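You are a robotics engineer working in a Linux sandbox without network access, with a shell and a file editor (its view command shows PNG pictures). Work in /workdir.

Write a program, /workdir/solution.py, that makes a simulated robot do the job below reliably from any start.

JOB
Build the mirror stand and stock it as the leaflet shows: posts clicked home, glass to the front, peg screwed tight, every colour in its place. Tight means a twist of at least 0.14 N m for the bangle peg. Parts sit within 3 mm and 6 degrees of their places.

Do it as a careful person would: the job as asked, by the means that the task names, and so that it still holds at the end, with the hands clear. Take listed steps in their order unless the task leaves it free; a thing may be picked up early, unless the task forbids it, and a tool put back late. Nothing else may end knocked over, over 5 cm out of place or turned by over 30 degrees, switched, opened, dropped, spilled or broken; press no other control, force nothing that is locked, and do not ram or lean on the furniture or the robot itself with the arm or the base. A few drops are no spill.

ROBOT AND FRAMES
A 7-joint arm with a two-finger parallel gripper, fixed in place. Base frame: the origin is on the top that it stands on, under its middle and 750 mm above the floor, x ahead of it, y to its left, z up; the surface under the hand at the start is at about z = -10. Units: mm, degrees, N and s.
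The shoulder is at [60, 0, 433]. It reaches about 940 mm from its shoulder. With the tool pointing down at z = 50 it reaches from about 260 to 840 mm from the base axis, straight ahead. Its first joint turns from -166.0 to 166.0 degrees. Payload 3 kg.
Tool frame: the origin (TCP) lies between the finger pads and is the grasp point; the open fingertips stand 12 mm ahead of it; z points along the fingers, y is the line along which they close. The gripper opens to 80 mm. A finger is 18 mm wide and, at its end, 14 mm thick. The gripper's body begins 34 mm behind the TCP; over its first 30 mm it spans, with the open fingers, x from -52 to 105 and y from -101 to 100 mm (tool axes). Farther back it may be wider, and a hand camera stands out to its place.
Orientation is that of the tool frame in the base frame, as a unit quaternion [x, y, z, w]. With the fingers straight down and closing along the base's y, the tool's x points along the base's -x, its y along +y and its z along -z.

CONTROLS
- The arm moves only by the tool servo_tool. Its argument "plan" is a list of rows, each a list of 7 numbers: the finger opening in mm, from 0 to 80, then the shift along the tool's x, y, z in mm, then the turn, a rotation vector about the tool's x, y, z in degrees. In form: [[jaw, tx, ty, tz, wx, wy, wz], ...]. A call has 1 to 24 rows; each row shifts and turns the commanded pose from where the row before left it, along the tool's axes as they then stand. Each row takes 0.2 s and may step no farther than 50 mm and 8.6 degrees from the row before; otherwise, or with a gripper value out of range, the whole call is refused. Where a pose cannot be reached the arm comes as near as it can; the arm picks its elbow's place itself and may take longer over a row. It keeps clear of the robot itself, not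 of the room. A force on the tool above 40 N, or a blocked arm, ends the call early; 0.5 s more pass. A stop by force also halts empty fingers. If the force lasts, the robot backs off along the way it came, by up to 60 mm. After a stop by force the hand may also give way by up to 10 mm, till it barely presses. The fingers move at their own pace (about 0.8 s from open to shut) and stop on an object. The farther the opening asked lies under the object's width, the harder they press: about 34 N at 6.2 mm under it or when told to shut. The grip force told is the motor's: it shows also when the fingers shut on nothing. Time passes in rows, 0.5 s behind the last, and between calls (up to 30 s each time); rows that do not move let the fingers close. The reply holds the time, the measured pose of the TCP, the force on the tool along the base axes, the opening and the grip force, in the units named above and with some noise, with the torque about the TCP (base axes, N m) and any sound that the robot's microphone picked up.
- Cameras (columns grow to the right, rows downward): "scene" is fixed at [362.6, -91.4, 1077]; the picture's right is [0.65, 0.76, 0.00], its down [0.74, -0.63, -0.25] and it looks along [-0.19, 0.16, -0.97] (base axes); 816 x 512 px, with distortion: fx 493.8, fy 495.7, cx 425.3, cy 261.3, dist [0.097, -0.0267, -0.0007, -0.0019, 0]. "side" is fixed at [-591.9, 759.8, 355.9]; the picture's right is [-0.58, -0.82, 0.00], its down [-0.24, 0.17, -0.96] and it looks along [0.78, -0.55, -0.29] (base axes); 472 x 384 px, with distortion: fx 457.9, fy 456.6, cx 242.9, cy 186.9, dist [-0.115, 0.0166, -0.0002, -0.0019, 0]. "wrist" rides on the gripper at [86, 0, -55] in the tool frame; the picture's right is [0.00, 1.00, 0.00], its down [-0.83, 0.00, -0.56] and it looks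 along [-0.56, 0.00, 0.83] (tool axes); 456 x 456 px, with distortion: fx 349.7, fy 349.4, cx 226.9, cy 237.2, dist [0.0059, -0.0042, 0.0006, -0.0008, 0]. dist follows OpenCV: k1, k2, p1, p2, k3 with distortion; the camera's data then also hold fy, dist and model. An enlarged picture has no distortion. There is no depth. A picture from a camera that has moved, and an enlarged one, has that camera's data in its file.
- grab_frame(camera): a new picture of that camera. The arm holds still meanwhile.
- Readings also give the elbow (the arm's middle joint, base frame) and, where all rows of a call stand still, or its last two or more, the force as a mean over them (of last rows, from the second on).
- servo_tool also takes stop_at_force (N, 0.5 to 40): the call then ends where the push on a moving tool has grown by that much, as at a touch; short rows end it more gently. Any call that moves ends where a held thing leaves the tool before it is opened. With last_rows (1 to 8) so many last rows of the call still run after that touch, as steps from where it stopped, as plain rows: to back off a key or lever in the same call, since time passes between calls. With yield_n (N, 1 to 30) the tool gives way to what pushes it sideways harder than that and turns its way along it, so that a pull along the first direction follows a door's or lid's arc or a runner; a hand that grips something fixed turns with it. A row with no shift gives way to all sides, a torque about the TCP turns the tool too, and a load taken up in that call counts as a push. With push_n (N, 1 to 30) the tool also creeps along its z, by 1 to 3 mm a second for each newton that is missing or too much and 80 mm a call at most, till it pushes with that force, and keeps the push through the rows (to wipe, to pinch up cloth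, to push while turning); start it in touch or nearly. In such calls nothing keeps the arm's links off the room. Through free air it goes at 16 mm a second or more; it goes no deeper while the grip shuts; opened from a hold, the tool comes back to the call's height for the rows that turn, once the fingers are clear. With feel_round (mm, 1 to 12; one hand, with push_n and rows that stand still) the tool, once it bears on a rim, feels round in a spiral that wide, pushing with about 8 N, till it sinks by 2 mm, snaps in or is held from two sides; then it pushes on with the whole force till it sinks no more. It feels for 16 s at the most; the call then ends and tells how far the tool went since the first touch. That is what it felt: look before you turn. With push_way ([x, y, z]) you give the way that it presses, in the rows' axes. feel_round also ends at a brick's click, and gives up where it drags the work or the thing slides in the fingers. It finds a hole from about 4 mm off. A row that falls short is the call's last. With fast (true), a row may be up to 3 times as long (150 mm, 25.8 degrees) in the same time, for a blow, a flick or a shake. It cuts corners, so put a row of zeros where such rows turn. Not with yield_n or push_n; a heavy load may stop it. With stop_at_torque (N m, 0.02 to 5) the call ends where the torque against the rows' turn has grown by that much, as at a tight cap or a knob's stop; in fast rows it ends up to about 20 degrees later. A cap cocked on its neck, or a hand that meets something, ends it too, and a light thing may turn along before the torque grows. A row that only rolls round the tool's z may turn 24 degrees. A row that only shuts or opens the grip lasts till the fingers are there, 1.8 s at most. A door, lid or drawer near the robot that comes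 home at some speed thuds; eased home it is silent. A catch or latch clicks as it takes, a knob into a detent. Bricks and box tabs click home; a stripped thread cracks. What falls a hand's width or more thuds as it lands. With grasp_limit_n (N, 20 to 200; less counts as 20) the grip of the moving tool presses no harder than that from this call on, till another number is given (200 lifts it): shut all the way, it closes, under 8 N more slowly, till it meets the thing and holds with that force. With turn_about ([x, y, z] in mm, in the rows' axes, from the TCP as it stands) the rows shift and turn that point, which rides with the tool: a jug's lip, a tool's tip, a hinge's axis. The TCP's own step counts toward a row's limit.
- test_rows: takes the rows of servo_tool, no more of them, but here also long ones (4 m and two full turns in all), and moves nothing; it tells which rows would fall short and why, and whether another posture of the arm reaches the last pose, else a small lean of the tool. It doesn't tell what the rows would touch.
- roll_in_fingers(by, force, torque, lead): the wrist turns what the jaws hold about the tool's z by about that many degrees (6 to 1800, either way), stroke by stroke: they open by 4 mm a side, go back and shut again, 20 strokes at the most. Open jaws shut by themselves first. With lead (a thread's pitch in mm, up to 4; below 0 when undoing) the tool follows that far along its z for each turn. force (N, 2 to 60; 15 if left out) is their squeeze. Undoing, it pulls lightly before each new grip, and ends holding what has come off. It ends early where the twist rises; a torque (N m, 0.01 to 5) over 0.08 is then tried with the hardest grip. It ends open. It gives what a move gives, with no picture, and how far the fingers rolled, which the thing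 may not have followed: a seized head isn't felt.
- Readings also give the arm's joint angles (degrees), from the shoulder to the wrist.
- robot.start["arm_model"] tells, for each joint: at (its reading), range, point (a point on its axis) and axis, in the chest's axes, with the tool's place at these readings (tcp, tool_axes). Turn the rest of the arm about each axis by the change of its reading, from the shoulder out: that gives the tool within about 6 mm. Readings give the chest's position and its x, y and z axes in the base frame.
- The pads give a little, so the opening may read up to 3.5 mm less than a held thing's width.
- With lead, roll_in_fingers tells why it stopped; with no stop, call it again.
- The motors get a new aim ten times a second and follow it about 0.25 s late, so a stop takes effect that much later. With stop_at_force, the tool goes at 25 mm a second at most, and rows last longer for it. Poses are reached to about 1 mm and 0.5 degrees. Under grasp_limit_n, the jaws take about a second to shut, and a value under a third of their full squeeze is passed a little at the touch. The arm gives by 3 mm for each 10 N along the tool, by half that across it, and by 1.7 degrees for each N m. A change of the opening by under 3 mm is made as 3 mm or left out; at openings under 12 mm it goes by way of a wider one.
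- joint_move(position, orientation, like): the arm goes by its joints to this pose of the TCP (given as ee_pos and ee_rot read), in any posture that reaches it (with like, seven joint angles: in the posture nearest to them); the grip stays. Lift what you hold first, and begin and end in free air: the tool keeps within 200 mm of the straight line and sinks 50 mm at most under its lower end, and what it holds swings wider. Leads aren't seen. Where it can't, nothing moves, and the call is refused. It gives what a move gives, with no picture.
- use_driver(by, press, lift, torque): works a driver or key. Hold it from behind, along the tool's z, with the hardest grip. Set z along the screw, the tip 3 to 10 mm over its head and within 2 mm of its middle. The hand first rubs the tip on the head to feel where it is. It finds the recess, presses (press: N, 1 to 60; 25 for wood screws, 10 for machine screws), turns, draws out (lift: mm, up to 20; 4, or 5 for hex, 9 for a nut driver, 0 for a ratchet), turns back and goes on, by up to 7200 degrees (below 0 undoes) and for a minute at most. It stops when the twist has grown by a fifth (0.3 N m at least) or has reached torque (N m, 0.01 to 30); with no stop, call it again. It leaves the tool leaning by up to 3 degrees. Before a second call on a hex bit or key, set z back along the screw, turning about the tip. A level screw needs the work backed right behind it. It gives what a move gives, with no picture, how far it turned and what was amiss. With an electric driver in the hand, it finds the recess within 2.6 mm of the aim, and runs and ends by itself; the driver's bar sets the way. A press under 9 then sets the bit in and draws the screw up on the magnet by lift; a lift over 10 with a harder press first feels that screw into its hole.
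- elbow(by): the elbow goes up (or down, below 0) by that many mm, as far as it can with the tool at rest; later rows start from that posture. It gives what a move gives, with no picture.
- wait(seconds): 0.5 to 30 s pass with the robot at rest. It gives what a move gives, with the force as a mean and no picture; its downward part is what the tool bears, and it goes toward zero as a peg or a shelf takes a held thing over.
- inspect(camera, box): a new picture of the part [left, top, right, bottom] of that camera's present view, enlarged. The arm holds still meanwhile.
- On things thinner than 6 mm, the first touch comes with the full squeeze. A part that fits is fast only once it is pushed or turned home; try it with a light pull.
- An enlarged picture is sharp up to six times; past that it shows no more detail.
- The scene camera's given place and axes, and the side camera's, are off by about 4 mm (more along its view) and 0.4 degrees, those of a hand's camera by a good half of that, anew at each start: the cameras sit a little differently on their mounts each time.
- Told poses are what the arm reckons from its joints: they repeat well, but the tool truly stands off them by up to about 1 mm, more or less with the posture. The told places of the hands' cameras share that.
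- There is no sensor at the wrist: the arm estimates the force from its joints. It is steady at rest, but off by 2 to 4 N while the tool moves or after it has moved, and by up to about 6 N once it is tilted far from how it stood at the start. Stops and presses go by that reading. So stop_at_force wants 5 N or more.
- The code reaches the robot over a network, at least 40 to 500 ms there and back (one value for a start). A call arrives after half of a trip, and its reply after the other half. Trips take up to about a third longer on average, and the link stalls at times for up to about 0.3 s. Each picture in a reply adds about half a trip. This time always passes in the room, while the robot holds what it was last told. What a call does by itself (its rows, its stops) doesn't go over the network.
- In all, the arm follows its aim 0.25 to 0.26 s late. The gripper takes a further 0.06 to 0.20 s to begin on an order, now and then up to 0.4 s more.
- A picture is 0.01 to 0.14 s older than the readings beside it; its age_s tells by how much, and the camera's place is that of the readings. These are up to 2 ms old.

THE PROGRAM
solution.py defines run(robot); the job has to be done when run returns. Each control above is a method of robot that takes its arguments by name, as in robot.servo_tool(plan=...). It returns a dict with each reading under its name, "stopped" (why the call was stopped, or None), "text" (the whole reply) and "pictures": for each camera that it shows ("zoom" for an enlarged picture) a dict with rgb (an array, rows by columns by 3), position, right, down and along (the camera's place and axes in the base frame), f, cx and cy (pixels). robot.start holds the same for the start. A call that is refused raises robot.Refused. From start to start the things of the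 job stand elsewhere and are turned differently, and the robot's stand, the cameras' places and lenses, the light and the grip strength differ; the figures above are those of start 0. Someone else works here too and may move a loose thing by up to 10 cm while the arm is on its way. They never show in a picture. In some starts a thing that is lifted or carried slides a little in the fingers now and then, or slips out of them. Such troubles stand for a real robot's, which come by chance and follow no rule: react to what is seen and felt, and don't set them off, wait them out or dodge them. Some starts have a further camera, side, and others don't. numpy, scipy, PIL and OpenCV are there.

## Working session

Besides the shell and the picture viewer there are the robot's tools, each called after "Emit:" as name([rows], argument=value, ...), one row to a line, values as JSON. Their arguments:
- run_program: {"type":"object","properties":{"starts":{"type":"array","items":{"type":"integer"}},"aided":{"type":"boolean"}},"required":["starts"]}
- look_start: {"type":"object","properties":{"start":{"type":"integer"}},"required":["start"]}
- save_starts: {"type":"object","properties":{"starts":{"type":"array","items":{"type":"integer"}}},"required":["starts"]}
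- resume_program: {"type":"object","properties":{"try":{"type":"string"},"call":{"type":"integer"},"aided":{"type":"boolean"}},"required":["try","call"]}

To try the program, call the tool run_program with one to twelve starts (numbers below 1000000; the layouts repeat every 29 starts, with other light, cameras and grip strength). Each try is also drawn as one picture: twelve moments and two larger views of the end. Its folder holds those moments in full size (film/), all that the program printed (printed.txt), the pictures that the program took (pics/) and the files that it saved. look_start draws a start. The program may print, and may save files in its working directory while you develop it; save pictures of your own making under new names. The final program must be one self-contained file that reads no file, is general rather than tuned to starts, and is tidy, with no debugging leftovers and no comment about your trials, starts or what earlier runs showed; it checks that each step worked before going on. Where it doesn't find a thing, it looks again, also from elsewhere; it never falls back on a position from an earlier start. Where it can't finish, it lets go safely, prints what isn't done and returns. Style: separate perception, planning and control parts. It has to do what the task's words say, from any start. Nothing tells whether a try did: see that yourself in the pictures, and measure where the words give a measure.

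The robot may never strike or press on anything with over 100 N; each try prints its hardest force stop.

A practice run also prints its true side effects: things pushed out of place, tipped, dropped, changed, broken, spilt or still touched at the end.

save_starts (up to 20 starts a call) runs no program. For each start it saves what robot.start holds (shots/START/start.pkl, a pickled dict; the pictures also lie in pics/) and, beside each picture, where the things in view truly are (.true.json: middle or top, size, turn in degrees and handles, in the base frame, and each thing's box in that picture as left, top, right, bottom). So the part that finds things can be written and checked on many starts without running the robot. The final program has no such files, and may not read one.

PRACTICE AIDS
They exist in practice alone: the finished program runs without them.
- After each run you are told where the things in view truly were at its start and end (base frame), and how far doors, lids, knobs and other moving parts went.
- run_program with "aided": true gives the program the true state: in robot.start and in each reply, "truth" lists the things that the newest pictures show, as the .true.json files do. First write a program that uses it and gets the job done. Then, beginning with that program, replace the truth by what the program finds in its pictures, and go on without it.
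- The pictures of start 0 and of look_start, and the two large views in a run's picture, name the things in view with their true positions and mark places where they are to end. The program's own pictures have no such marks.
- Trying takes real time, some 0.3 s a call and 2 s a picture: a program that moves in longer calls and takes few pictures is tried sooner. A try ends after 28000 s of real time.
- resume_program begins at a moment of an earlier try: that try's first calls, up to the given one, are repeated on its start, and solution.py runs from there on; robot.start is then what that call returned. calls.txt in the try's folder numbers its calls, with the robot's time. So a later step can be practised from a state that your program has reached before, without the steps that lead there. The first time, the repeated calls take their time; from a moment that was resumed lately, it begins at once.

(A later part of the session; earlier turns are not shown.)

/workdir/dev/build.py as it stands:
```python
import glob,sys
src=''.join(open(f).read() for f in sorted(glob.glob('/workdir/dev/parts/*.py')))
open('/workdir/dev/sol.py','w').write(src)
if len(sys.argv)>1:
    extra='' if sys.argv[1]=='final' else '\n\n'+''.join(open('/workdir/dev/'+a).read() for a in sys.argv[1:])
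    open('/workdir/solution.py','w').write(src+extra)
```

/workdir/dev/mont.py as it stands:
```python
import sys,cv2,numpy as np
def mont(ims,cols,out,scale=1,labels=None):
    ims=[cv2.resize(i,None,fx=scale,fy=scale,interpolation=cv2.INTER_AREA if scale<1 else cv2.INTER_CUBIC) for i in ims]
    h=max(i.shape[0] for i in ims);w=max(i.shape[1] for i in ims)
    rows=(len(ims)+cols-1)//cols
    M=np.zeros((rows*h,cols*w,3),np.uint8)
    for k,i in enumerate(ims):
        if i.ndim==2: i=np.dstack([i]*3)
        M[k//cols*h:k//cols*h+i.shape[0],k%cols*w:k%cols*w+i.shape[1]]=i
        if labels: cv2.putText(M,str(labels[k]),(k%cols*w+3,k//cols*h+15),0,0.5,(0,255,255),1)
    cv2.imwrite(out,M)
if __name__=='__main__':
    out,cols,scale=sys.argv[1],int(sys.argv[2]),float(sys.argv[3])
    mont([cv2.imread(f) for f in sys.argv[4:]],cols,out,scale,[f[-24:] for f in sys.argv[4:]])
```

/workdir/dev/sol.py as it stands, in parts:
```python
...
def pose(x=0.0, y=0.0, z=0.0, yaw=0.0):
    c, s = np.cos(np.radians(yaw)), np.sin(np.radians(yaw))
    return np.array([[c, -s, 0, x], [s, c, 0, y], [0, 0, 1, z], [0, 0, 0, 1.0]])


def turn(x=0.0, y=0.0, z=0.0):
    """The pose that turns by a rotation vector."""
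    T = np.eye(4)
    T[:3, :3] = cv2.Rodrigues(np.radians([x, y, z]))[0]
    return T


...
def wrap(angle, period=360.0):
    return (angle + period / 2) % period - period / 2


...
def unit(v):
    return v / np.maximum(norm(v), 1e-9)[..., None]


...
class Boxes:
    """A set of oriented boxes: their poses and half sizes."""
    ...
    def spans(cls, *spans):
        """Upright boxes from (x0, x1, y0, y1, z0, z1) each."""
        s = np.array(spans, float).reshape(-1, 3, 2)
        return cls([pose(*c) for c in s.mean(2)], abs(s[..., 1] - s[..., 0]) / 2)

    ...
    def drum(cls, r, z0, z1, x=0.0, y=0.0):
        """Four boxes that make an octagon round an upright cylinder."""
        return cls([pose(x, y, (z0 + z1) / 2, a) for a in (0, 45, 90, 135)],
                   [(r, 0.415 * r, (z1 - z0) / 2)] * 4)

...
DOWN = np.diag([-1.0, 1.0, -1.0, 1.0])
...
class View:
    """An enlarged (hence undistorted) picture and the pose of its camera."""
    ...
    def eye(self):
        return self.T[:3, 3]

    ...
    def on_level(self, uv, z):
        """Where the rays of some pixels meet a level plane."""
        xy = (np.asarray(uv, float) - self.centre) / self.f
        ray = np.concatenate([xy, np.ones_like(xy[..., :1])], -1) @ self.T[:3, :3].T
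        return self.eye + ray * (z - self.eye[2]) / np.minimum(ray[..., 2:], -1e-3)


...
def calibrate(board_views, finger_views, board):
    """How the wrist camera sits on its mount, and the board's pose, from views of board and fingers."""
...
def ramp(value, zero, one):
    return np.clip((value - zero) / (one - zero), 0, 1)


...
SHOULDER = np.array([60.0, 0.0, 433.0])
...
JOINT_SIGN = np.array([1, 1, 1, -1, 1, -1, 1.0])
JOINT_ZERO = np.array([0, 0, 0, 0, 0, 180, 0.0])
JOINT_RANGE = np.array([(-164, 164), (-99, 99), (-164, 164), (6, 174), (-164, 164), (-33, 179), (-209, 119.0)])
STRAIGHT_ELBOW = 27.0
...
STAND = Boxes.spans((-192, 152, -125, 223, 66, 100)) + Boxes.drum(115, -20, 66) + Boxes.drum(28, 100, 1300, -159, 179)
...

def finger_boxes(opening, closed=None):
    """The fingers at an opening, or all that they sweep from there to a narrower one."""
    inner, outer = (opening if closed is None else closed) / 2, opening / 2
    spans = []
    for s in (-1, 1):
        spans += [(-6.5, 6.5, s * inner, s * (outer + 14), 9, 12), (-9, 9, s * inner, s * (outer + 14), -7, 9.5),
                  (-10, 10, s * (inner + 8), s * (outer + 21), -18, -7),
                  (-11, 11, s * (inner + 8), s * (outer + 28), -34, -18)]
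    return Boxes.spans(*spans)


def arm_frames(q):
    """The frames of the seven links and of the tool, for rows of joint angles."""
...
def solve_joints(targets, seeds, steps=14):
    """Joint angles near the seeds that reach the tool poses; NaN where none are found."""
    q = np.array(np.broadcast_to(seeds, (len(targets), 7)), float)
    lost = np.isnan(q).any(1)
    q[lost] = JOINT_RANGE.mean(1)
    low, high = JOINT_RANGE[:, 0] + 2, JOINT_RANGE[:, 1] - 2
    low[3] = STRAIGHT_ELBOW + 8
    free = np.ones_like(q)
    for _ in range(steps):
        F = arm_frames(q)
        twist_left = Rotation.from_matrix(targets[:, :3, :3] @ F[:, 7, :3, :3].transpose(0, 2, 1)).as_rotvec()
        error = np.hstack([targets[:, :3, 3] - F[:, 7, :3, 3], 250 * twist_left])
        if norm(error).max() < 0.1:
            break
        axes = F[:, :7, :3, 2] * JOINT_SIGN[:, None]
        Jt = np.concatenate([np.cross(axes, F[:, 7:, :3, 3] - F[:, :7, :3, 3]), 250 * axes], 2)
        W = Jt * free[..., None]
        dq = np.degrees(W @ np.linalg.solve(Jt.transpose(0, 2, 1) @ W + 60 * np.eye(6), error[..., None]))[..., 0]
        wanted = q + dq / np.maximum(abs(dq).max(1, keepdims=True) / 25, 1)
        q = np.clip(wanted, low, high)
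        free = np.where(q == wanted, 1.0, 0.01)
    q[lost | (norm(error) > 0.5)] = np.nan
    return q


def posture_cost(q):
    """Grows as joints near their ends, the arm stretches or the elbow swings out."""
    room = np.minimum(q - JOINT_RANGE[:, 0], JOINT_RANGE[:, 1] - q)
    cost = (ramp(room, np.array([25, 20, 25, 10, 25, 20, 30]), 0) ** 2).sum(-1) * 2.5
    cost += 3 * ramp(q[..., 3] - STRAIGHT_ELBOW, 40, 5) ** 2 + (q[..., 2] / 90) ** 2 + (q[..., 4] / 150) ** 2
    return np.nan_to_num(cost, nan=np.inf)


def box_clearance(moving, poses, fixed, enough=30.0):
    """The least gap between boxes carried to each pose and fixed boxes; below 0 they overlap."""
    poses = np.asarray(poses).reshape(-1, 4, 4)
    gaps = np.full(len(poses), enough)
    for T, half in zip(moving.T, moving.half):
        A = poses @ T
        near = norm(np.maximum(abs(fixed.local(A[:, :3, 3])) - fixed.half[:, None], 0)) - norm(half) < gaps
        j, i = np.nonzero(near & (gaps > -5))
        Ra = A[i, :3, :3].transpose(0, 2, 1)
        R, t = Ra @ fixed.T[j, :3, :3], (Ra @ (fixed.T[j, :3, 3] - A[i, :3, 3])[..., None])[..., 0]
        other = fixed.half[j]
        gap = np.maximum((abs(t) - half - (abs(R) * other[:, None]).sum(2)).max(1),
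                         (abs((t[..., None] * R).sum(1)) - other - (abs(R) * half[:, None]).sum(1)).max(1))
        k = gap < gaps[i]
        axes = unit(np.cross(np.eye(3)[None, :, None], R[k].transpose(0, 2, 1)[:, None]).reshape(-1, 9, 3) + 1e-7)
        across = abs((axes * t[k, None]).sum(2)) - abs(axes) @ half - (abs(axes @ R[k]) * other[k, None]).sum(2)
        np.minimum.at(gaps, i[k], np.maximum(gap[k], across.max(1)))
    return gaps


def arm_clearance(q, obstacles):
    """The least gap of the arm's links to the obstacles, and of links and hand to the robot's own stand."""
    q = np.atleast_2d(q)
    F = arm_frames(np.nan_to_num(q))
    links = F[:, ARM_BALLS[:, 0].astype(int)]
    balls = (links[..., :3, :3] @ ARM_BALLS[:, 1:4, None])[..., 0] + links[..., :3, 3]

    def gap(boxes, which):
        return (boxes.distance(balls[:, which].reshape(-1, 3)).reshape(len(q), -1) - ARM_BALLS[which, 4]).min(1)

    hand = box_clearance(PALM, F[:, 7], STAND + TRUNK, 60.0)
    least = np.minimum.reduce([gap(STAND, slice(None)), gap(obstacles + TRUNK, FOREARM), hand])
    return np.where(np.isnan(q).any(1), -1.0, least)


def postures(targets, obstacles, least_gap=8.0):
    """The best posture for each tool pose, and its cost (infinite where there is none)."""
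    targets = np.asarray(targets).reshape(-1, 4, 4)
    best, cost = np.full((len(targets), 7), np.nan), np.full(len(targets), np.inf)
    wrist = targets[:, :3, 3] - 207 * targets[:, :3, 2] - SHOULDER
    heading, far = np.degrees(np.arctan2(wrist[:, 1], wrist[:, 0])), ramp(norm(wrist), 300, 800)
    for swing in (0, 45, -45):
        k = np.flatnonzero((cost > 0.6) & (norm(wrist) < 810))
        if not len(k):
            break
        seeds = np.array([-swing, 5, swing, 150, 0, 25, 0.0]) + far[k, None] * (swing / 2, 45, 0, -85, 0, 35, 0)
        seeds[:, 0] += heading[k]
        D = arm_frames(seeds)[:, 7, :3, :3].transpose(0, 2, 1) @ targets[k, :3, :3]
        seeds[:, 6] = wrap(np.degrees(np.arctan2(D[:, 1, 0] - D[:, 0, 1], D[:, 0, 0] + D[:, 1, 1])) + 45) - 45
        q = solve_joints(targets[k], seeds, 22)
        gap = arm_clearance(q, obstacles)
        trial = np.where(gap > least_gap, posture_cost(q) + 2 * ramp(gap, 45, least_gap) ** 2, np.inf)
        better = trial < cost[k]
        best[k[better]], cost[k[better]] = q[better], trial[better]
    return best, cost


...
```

View /workdir/dev/v/a.png

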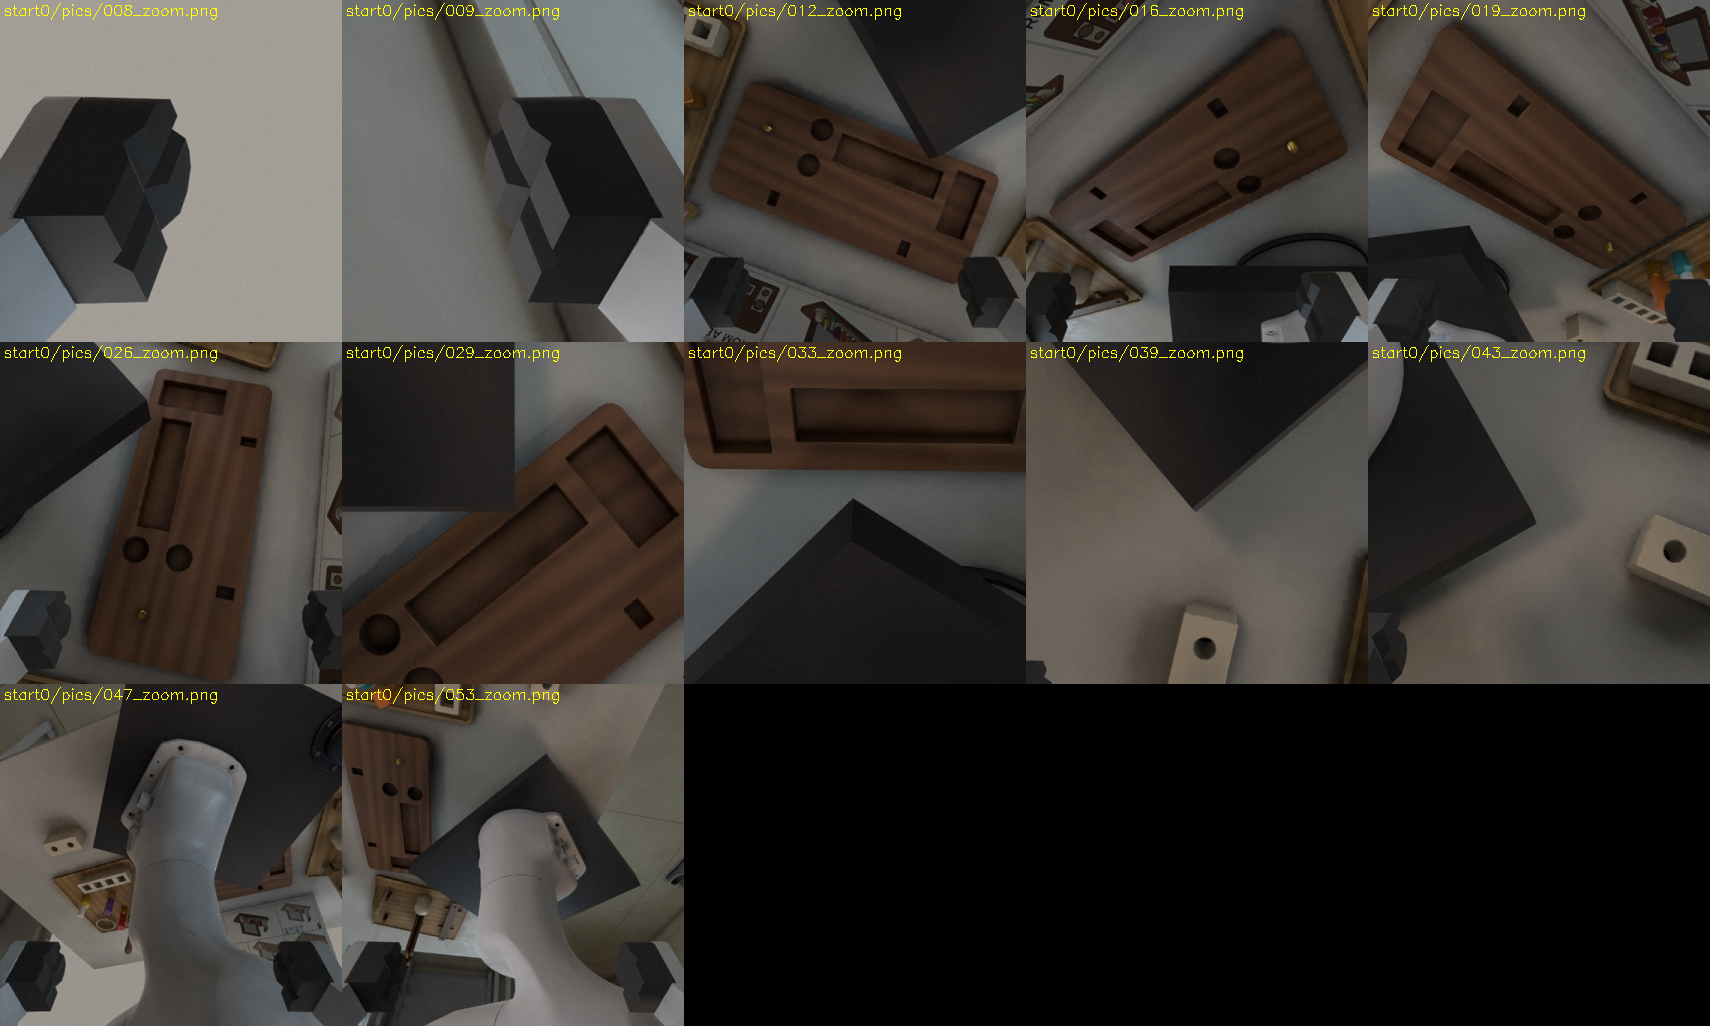

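```bash
cd /workdir/dev && cat >> vis.py <<'E'
def revive(d,mount=None):
    v=View.__new__(View);v.__dict__.update(d);v.blinds=Boxes();v._edge_maps={}
    if mount is not None: v.T=v.told@mount
    return v
E
cat > t3.py <<'E'
from vis import *
fv,bv,pv,B,mount,board=pickle.load(open('../runs/008_start0/log.pkl','rb'))
pv=[revive(d,mount) for d in pv];bv=[revive(d,mount) for d in bv]
def tri(obs):
    A=np.zeros((3,3));b=np.zeros(3)
    for v,uv in obs:
        d=unit(v.on_level(np.array(uv)/.75,0)-v.eye);M=np.eye(3)-np.outer(d,d);A+=M;b+=M@v.eye
    return np.linalg.solve(A,b)
print(pv[0].on_level(np.array([514-342,506-342])/.75,100),pv[1].on_level(np.array([853-684,540-342])/.75,100))
print(tri([(pv[0],(514-342,506-342)),(pv[1],(853-684,540-342))]),tri([(pv[0],(514-342,511-342)),(pv[1],(853-684,499-342))]))
print(tri([(pv[2],(1196-1026,511-342)),(pv[3],(1536-1368,522-342))]))
print(pv[5].on_level(np.array([(547-342,755-684),(640-342,884-684),(409-342,874-684)])/.75,100))
print(bv[1].on_level(np.array([(1240-1026,262),(1280-1026,238),(1320-1026,233),(1366-1026,245)])/.75,-5))
E
python3 t3.py; cut -c1-150 ../runs/008_start0/printed.txt | tail -9 | grep -o '^[A-D] [a-z 0-9]*\|row [0-9]*: [^;]*;[^;]*' | head -30; python3 -c "
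import pickle;d=pickle.load(open('/workdir/shots/0/start.pkl','rb'));print([j['range'] for j in d['arm_model']['joints']] if 'joints' in d['arm_model'] else d['arm_model'])"
```

```text
[147.10048421 215.66952042 100.        ] [145.37979829 212.68598988 100.        ]
[147.82227729 215.22014154 103.66833257] [147.34726108 215.47653196  71.18975888]
[ 146.63954777 -129.73460939   68.01410095]
[[ 153.95601141 -134.18776946  100.        ]
 [-197.84274961 -130.68786404  100.        ]
 [ 137.64374053  223.96051769  100.        ]]
[[ 40.60772126 104.57701451  -5.        ]
 [105.45752905  52.00148226  -5.        ]
 [117.68305071  -5.01167566  -5.        ]
 [ 88.53582845 -86.33652382  -5.        ]]
B palm top 
row 20: the arm would meet the robot's body; short by 5.0 mm and 0.0 
B cam top 
row 22: the arm would meet the robot's body; short by 4.0 mm and 0.0 degrees
C trunk cam in 
C trunk cam side 
C trunk cam in z150 
C trunk lean 
row 15: the arm would meet the robot's body; sh
D palm end 
row 23: the arm would meet the robot's body; short by 4.0 mm and 0.0 degrees
D cam 
row 23: the arm would meet the robot's body; short by 4.0 mm and 0.0 degrees
D knob 
row 24: the arm would meet the robot's body; short by 5.0 mm and 0.0 degrees
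{'at': [76.3, -6.84, 7.23, 153.48, 1.58, 33.4, 82.19], 'range': [[-164.0, 164.0], [-99.0, 99.0], [-164.0, 164.0], [6.0, 174.0], [-164.0, 164.0], [-33.0, 179.0], [-209.0, 119.0]], 'point': [[60.0, 0.0, 0.0], [60.0, 0.0, 0.0], [51.1, -36.6, 313.8], [60.2, 44.8, 323.5], [96.1, 322.4, 47.9], [96.1, 322.4, 47.9], [108.1, 409.4, -59.2]], 'axis': [[0.0, 0.0, 1.0], [-0.9715, 0.2369, 0.0], [-0.0282, -0.1157, 0.9929], [-0.9934, 0.1135, -0.015], [0.0748, 0.5441, -0.8357], [-0.9907, 0.1363, 0.0001], [-0.0003, -0.0014, -1.0]], 'slides': [False, False, False, False, False, False, False], 'tcp': [108.0, 409.2, -159.2], 'tool_axes': [[-1.0, 0.0005, 0.0003], [0.0005, 1.0, -0.0014], [-0.0003, -0.0014, -1.0]]}
```

```bash
cd /workdir/dev
python3 - <<'E'
import re
p='/workdir/dev/parts/50_plan.py';s=open(p).read()
a=s.index('STAND = ');b=s.index('def finger_boxes')
s=s[:a]+'''STAND = Boxes.spans((-196, 147, -130, 215, 70, 100)) + Boxes.drum(118, -20, 70) + Boxes.drum(28, 100, 1300, -159, 175)
TRUNK = Boxes.spans((-95, 105, -92, 92, 100, 118)) + Boxes.drum(70, 100, 240, 60, 0) + Boxes.drum(58, 240, 500, 60, 0)
CAMERA = pose(84.9, -0.8, -54.4) @ turn(y=-34.21) @ pose(yaw=90)  # the wrist camera as told, in the tool's frame
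PALM = (Boxes.spans((-14, 14, -101, 100, -40, -34), (-20, 20, -102, 101, -60, -38), (-24, 24, -104, 102, -100, -60),
                    (-53, -24, -15, 15, -100, -50), (-32, 32, -105, 92, -135, -98), (72, 106, -15, 15, -80, -47))
        + Boxes.drum(45, -165, -98) + Boxes([pose(55, 0, -83) @ turn(y=-24)], [(36, 5, 6)]))


'''+s[b:]
s=s.replace("low, high = JOINT_RANGE[:, 0] + 2, JOINT_RANGE[:, 1] - 2","low, high = JOINT_RANGE[:, 0] + 0.5, JOINT_RANGE[:, 1] - 0.5")
a=s.index('def posture_cost');b=s.index('def box_clearance')
s=s[:a]+'''def all_postures(targets):
    """Postures for each tool pose, found by putting the wrist at many places round the tool's axis."""
    z = targets[:, None, :3, 2]
    back = SHOULDER - targets[:, None, :3, 3] + 207 * z
    outward = -unit(back - z * (back * z).sum(2, keepdims=True))
    angle = np.radians(np.tile(np.arange(-120, 121, 5.0), 2))[:, None]
    x6 = outward * np.cos(angle) + np.cross(z, outward) * np.sin(angle)
    R6 = np.stack(np.broadcast_arrays(x6, -z, np.cross(z, x6)), 3)
    vx, vy, vz = np.moveaxis(((back + 88 * x6)[:, :, None] @ R6)[:, :, 0], 2, 0)  # the shoulder, from the wrist
    x7 = (-targets[:, None, None, :3, 0] @ R6)[:, :, 0]
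    upper, fore = np.hypot(316, 82.5), np.hypot(384, 82.5)
    with np.errstate(invalid="ignore"):
        bend = np.arccos((vx ** 2 + vy ** 2 + vz ** 2 - upper ** 2 - fore ** 2) / (2 * upper * fore))
        q4 = -bend - np.arctan2(82.5, 316) - np.arctan2(82.5, 384)
        along = -384 - 316 * np.cos(q4) + 82.5 * np.sin(q4)
        q6 = np.arctan2(vx, vy) + np.repeat((1, -1), len(angle) // 2) * np.arccos(along / np.hypot(vx, vy))
    q5 = np.arctan2(vz, vx * np.cos(q6) - vy * np.sin(q6))
    wrist = Rotation.from_euler("YZY", np.nan_to_num(np.stack([-q4, q5, -q6], 2)).reshape(-1, 3)).as_matrix()
    R3 = R6 @ (wrist @ turn(x=90)[:3, :3]).transpose(0, 2, 1).reshape(R6.shape)
    q = np.concatenate([np.stack([np.arctan2(s * R3[..., 1, 2], s * R3[..., 0, 2]),
                                  s * np.arccos(np.clip(R3[..., 2, 2], -1, 1)),
                                  np.arctan2(s * R3[..., 2, 1], -s * R3[..., 2, 0]),
                                  q4, q5, q6, np.arctan2(x7[..., 2], x7[..., 0])], 2) for s in (1, -1)], 1)
    middle = JOINT_RANGE.mean(1)
    return middle + wrap((np.degrees(q) - JOINT_ZERO) * JOINT_SIGN - middle)


def posture_cost(q):
    """Grows as joints near their ends, the arm stretches or the elbow swings out."""
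    room = np.minimum(q - JOINT_RANGE[:, 0], JOINT_RANGE[:, 1] - q)
    cost = (ramp(room, np.array([25, 20, 25, 8, 25, 20, 30]), 0) ** 2).sum(-1) * 2.5
    cost += 3 * ramp(q[..., 3] - STRAIGHT_ELBOW, 40, 5) ** 2 + (q[..., 2] / 90) ** 2 + (q[..., 4] / 150) ** 2
    return np.where((room > (3, 3, 3, 0.4, 3, 3, 5)).all(-1), cost, np.inf)


'''+s[b:]
a=s.index('def postures(')
s=s[:a]+'''def postures(targets, obstacles, least_gap=6.0):
    """The best posture for each tool pose, and its cost (infinite where there is none)."""
    options = all_postures(np.asarray(targets).reshape(-1, 4, 4))
    plain = posture_cost(options)
    order = plain.argsort(1)
    rows = np.arange(len(options))
    best, cost = np.full((len(rows), 7), np.nan), np.full(len(rows), np.inf)
    for rank in (0, 1, 2, 3, 5, 7, 10, 14, 19):
        k = np.flatnonzero(plain[rows, order[:, rank]] + 0.1 < cost)
        if not len(k):
            break
        q = options[k, order[k, rank]]
        gap = arm_clearance(q, obstacles)
        trial = np.where(gap > least_gap, plain[k, order[k, rank]] + 2 * ramp(gap, 45, least_gap) ** 2, np.inf)
        better = trial < cost[k]
        best[k[better]], cost[k[better]] = q[better], trial[better]
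    return best, cost
'''
s=s.replace('''    hand = box_clearance(PALM, F[:, 7], STAND + TRUNK, 60.0)
''','''    hand = 3 + box_clearance(PALM, F[:, 7], STAND + TRUNK, 45.0)
''')
open(p,'w').write(s)
E
python3 build.py; cat > t4.py <<'E'
from sol import *
import time
rng=np.random.default_rng(0)
q=np.array([0,10,0,130,0,50,0])+rng.normal(0,25,(200,7))
T=arm_frames(q)[:,7];t0=time.time();Q=all_postures(T);print(time.time()-t0)
ok=np.isfinite(posture_cost(Q));print(ok.any(1).mean())
i,j=np.nonzero(ok);print(abs(arm_frames(Q[i,j])[:,7]-T[i]).max())
t0=time.time();b,c=postures(T,Boxes());print(time.time()-t0,np.isfinite(c).mean())
for z in (20,50,90,150,220):
  for lean in (0,10,20,40):
    rs=np.arange(100,320,4.);b,c=postures([pose(60+r,0,z)@DOWN@turn(y=lean) for r in rs],Boxes());k=np.flatnonzero(np.isfinite(c))[0]
    print(z,lean,rs[k],b[k].round(),c[k].round(1),rs[np.flatnonzero(c<4)[0]])
E
python3 t4.py
```

```text
0.043854475021362305
0.995
7.901235221652314e-12
0.06615090370178223 0.92
20 0 196.0 [ 71.  51. -32. 159. 134.  35. -90.] 2.9 196.0
20 10 188.0 [ 43.  43. -16. 155. 118.  18. -90.] 2.5 188.0
20 20 176.0 [ -1.  40.   8. 166.  26.  -7. -20.] 1.8 176.0
20 40 124.0 [  0.  40.   0. 163.   0.  16.   0.] 2.0 124.0
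50 0 196.0 [ -70.   44.   34.  163. -130.   30.   90.] 2.9 196.0
50 10 172.0 [ 41.  36. -14. 161. 117.  15. -90.] 2.4 172.0
50 20 160.0 [ -4.  34. -12. 167. -66.  -2.  50.] 1.9 160.0
50 40 124.0 [  9.  33.  -3. 167.  15.  21. -10.] 2.0 124.0
90 0 180.0 [  52.   26.  -24.  166.  133.   15. -105.] 2.8 180.0
90 10 172.0 [ 20.  24.   3. 166. 108.   3. -85.] 2.2 172.0
90 20 160.0 [ 80.  36. -47. 170.  86.  37. -55.] 2.8 160.0
90 40 124.0 [ 59.  31. -37. 167.  51.  41. -35.] 2.4 124.0
150 0 180.0 [  -7.    9.   25.  168.  137.   -6. -120.] 2.9 180.0
150 10 172.0 [ -39.   22.   52.  163.  132.  -20. -120.] 3.1 172.0
150 20 176.0 [119.  72. -75. 173.  87.  83. -50.] 3.9 176.0
150 40 112.0 [114.  69. -70. 171.  73.  91. -50.] 3.8 112.0
220 0 168.0 [  76.  -22.  -58.  172.  136.  -27. -120.] 5.6 184.0
220 10 224.0 [ 57. -86. -89. 174. -81.  93.  50.] 5.2 232.0
220 20 188.0 [ 57. -83. -88. 173. -72.  96.  50.] 4.4 192.0
220 40 112.0 [-123.   88.   85.  173.  -63.  112.   55.] 5.3 120.0
```

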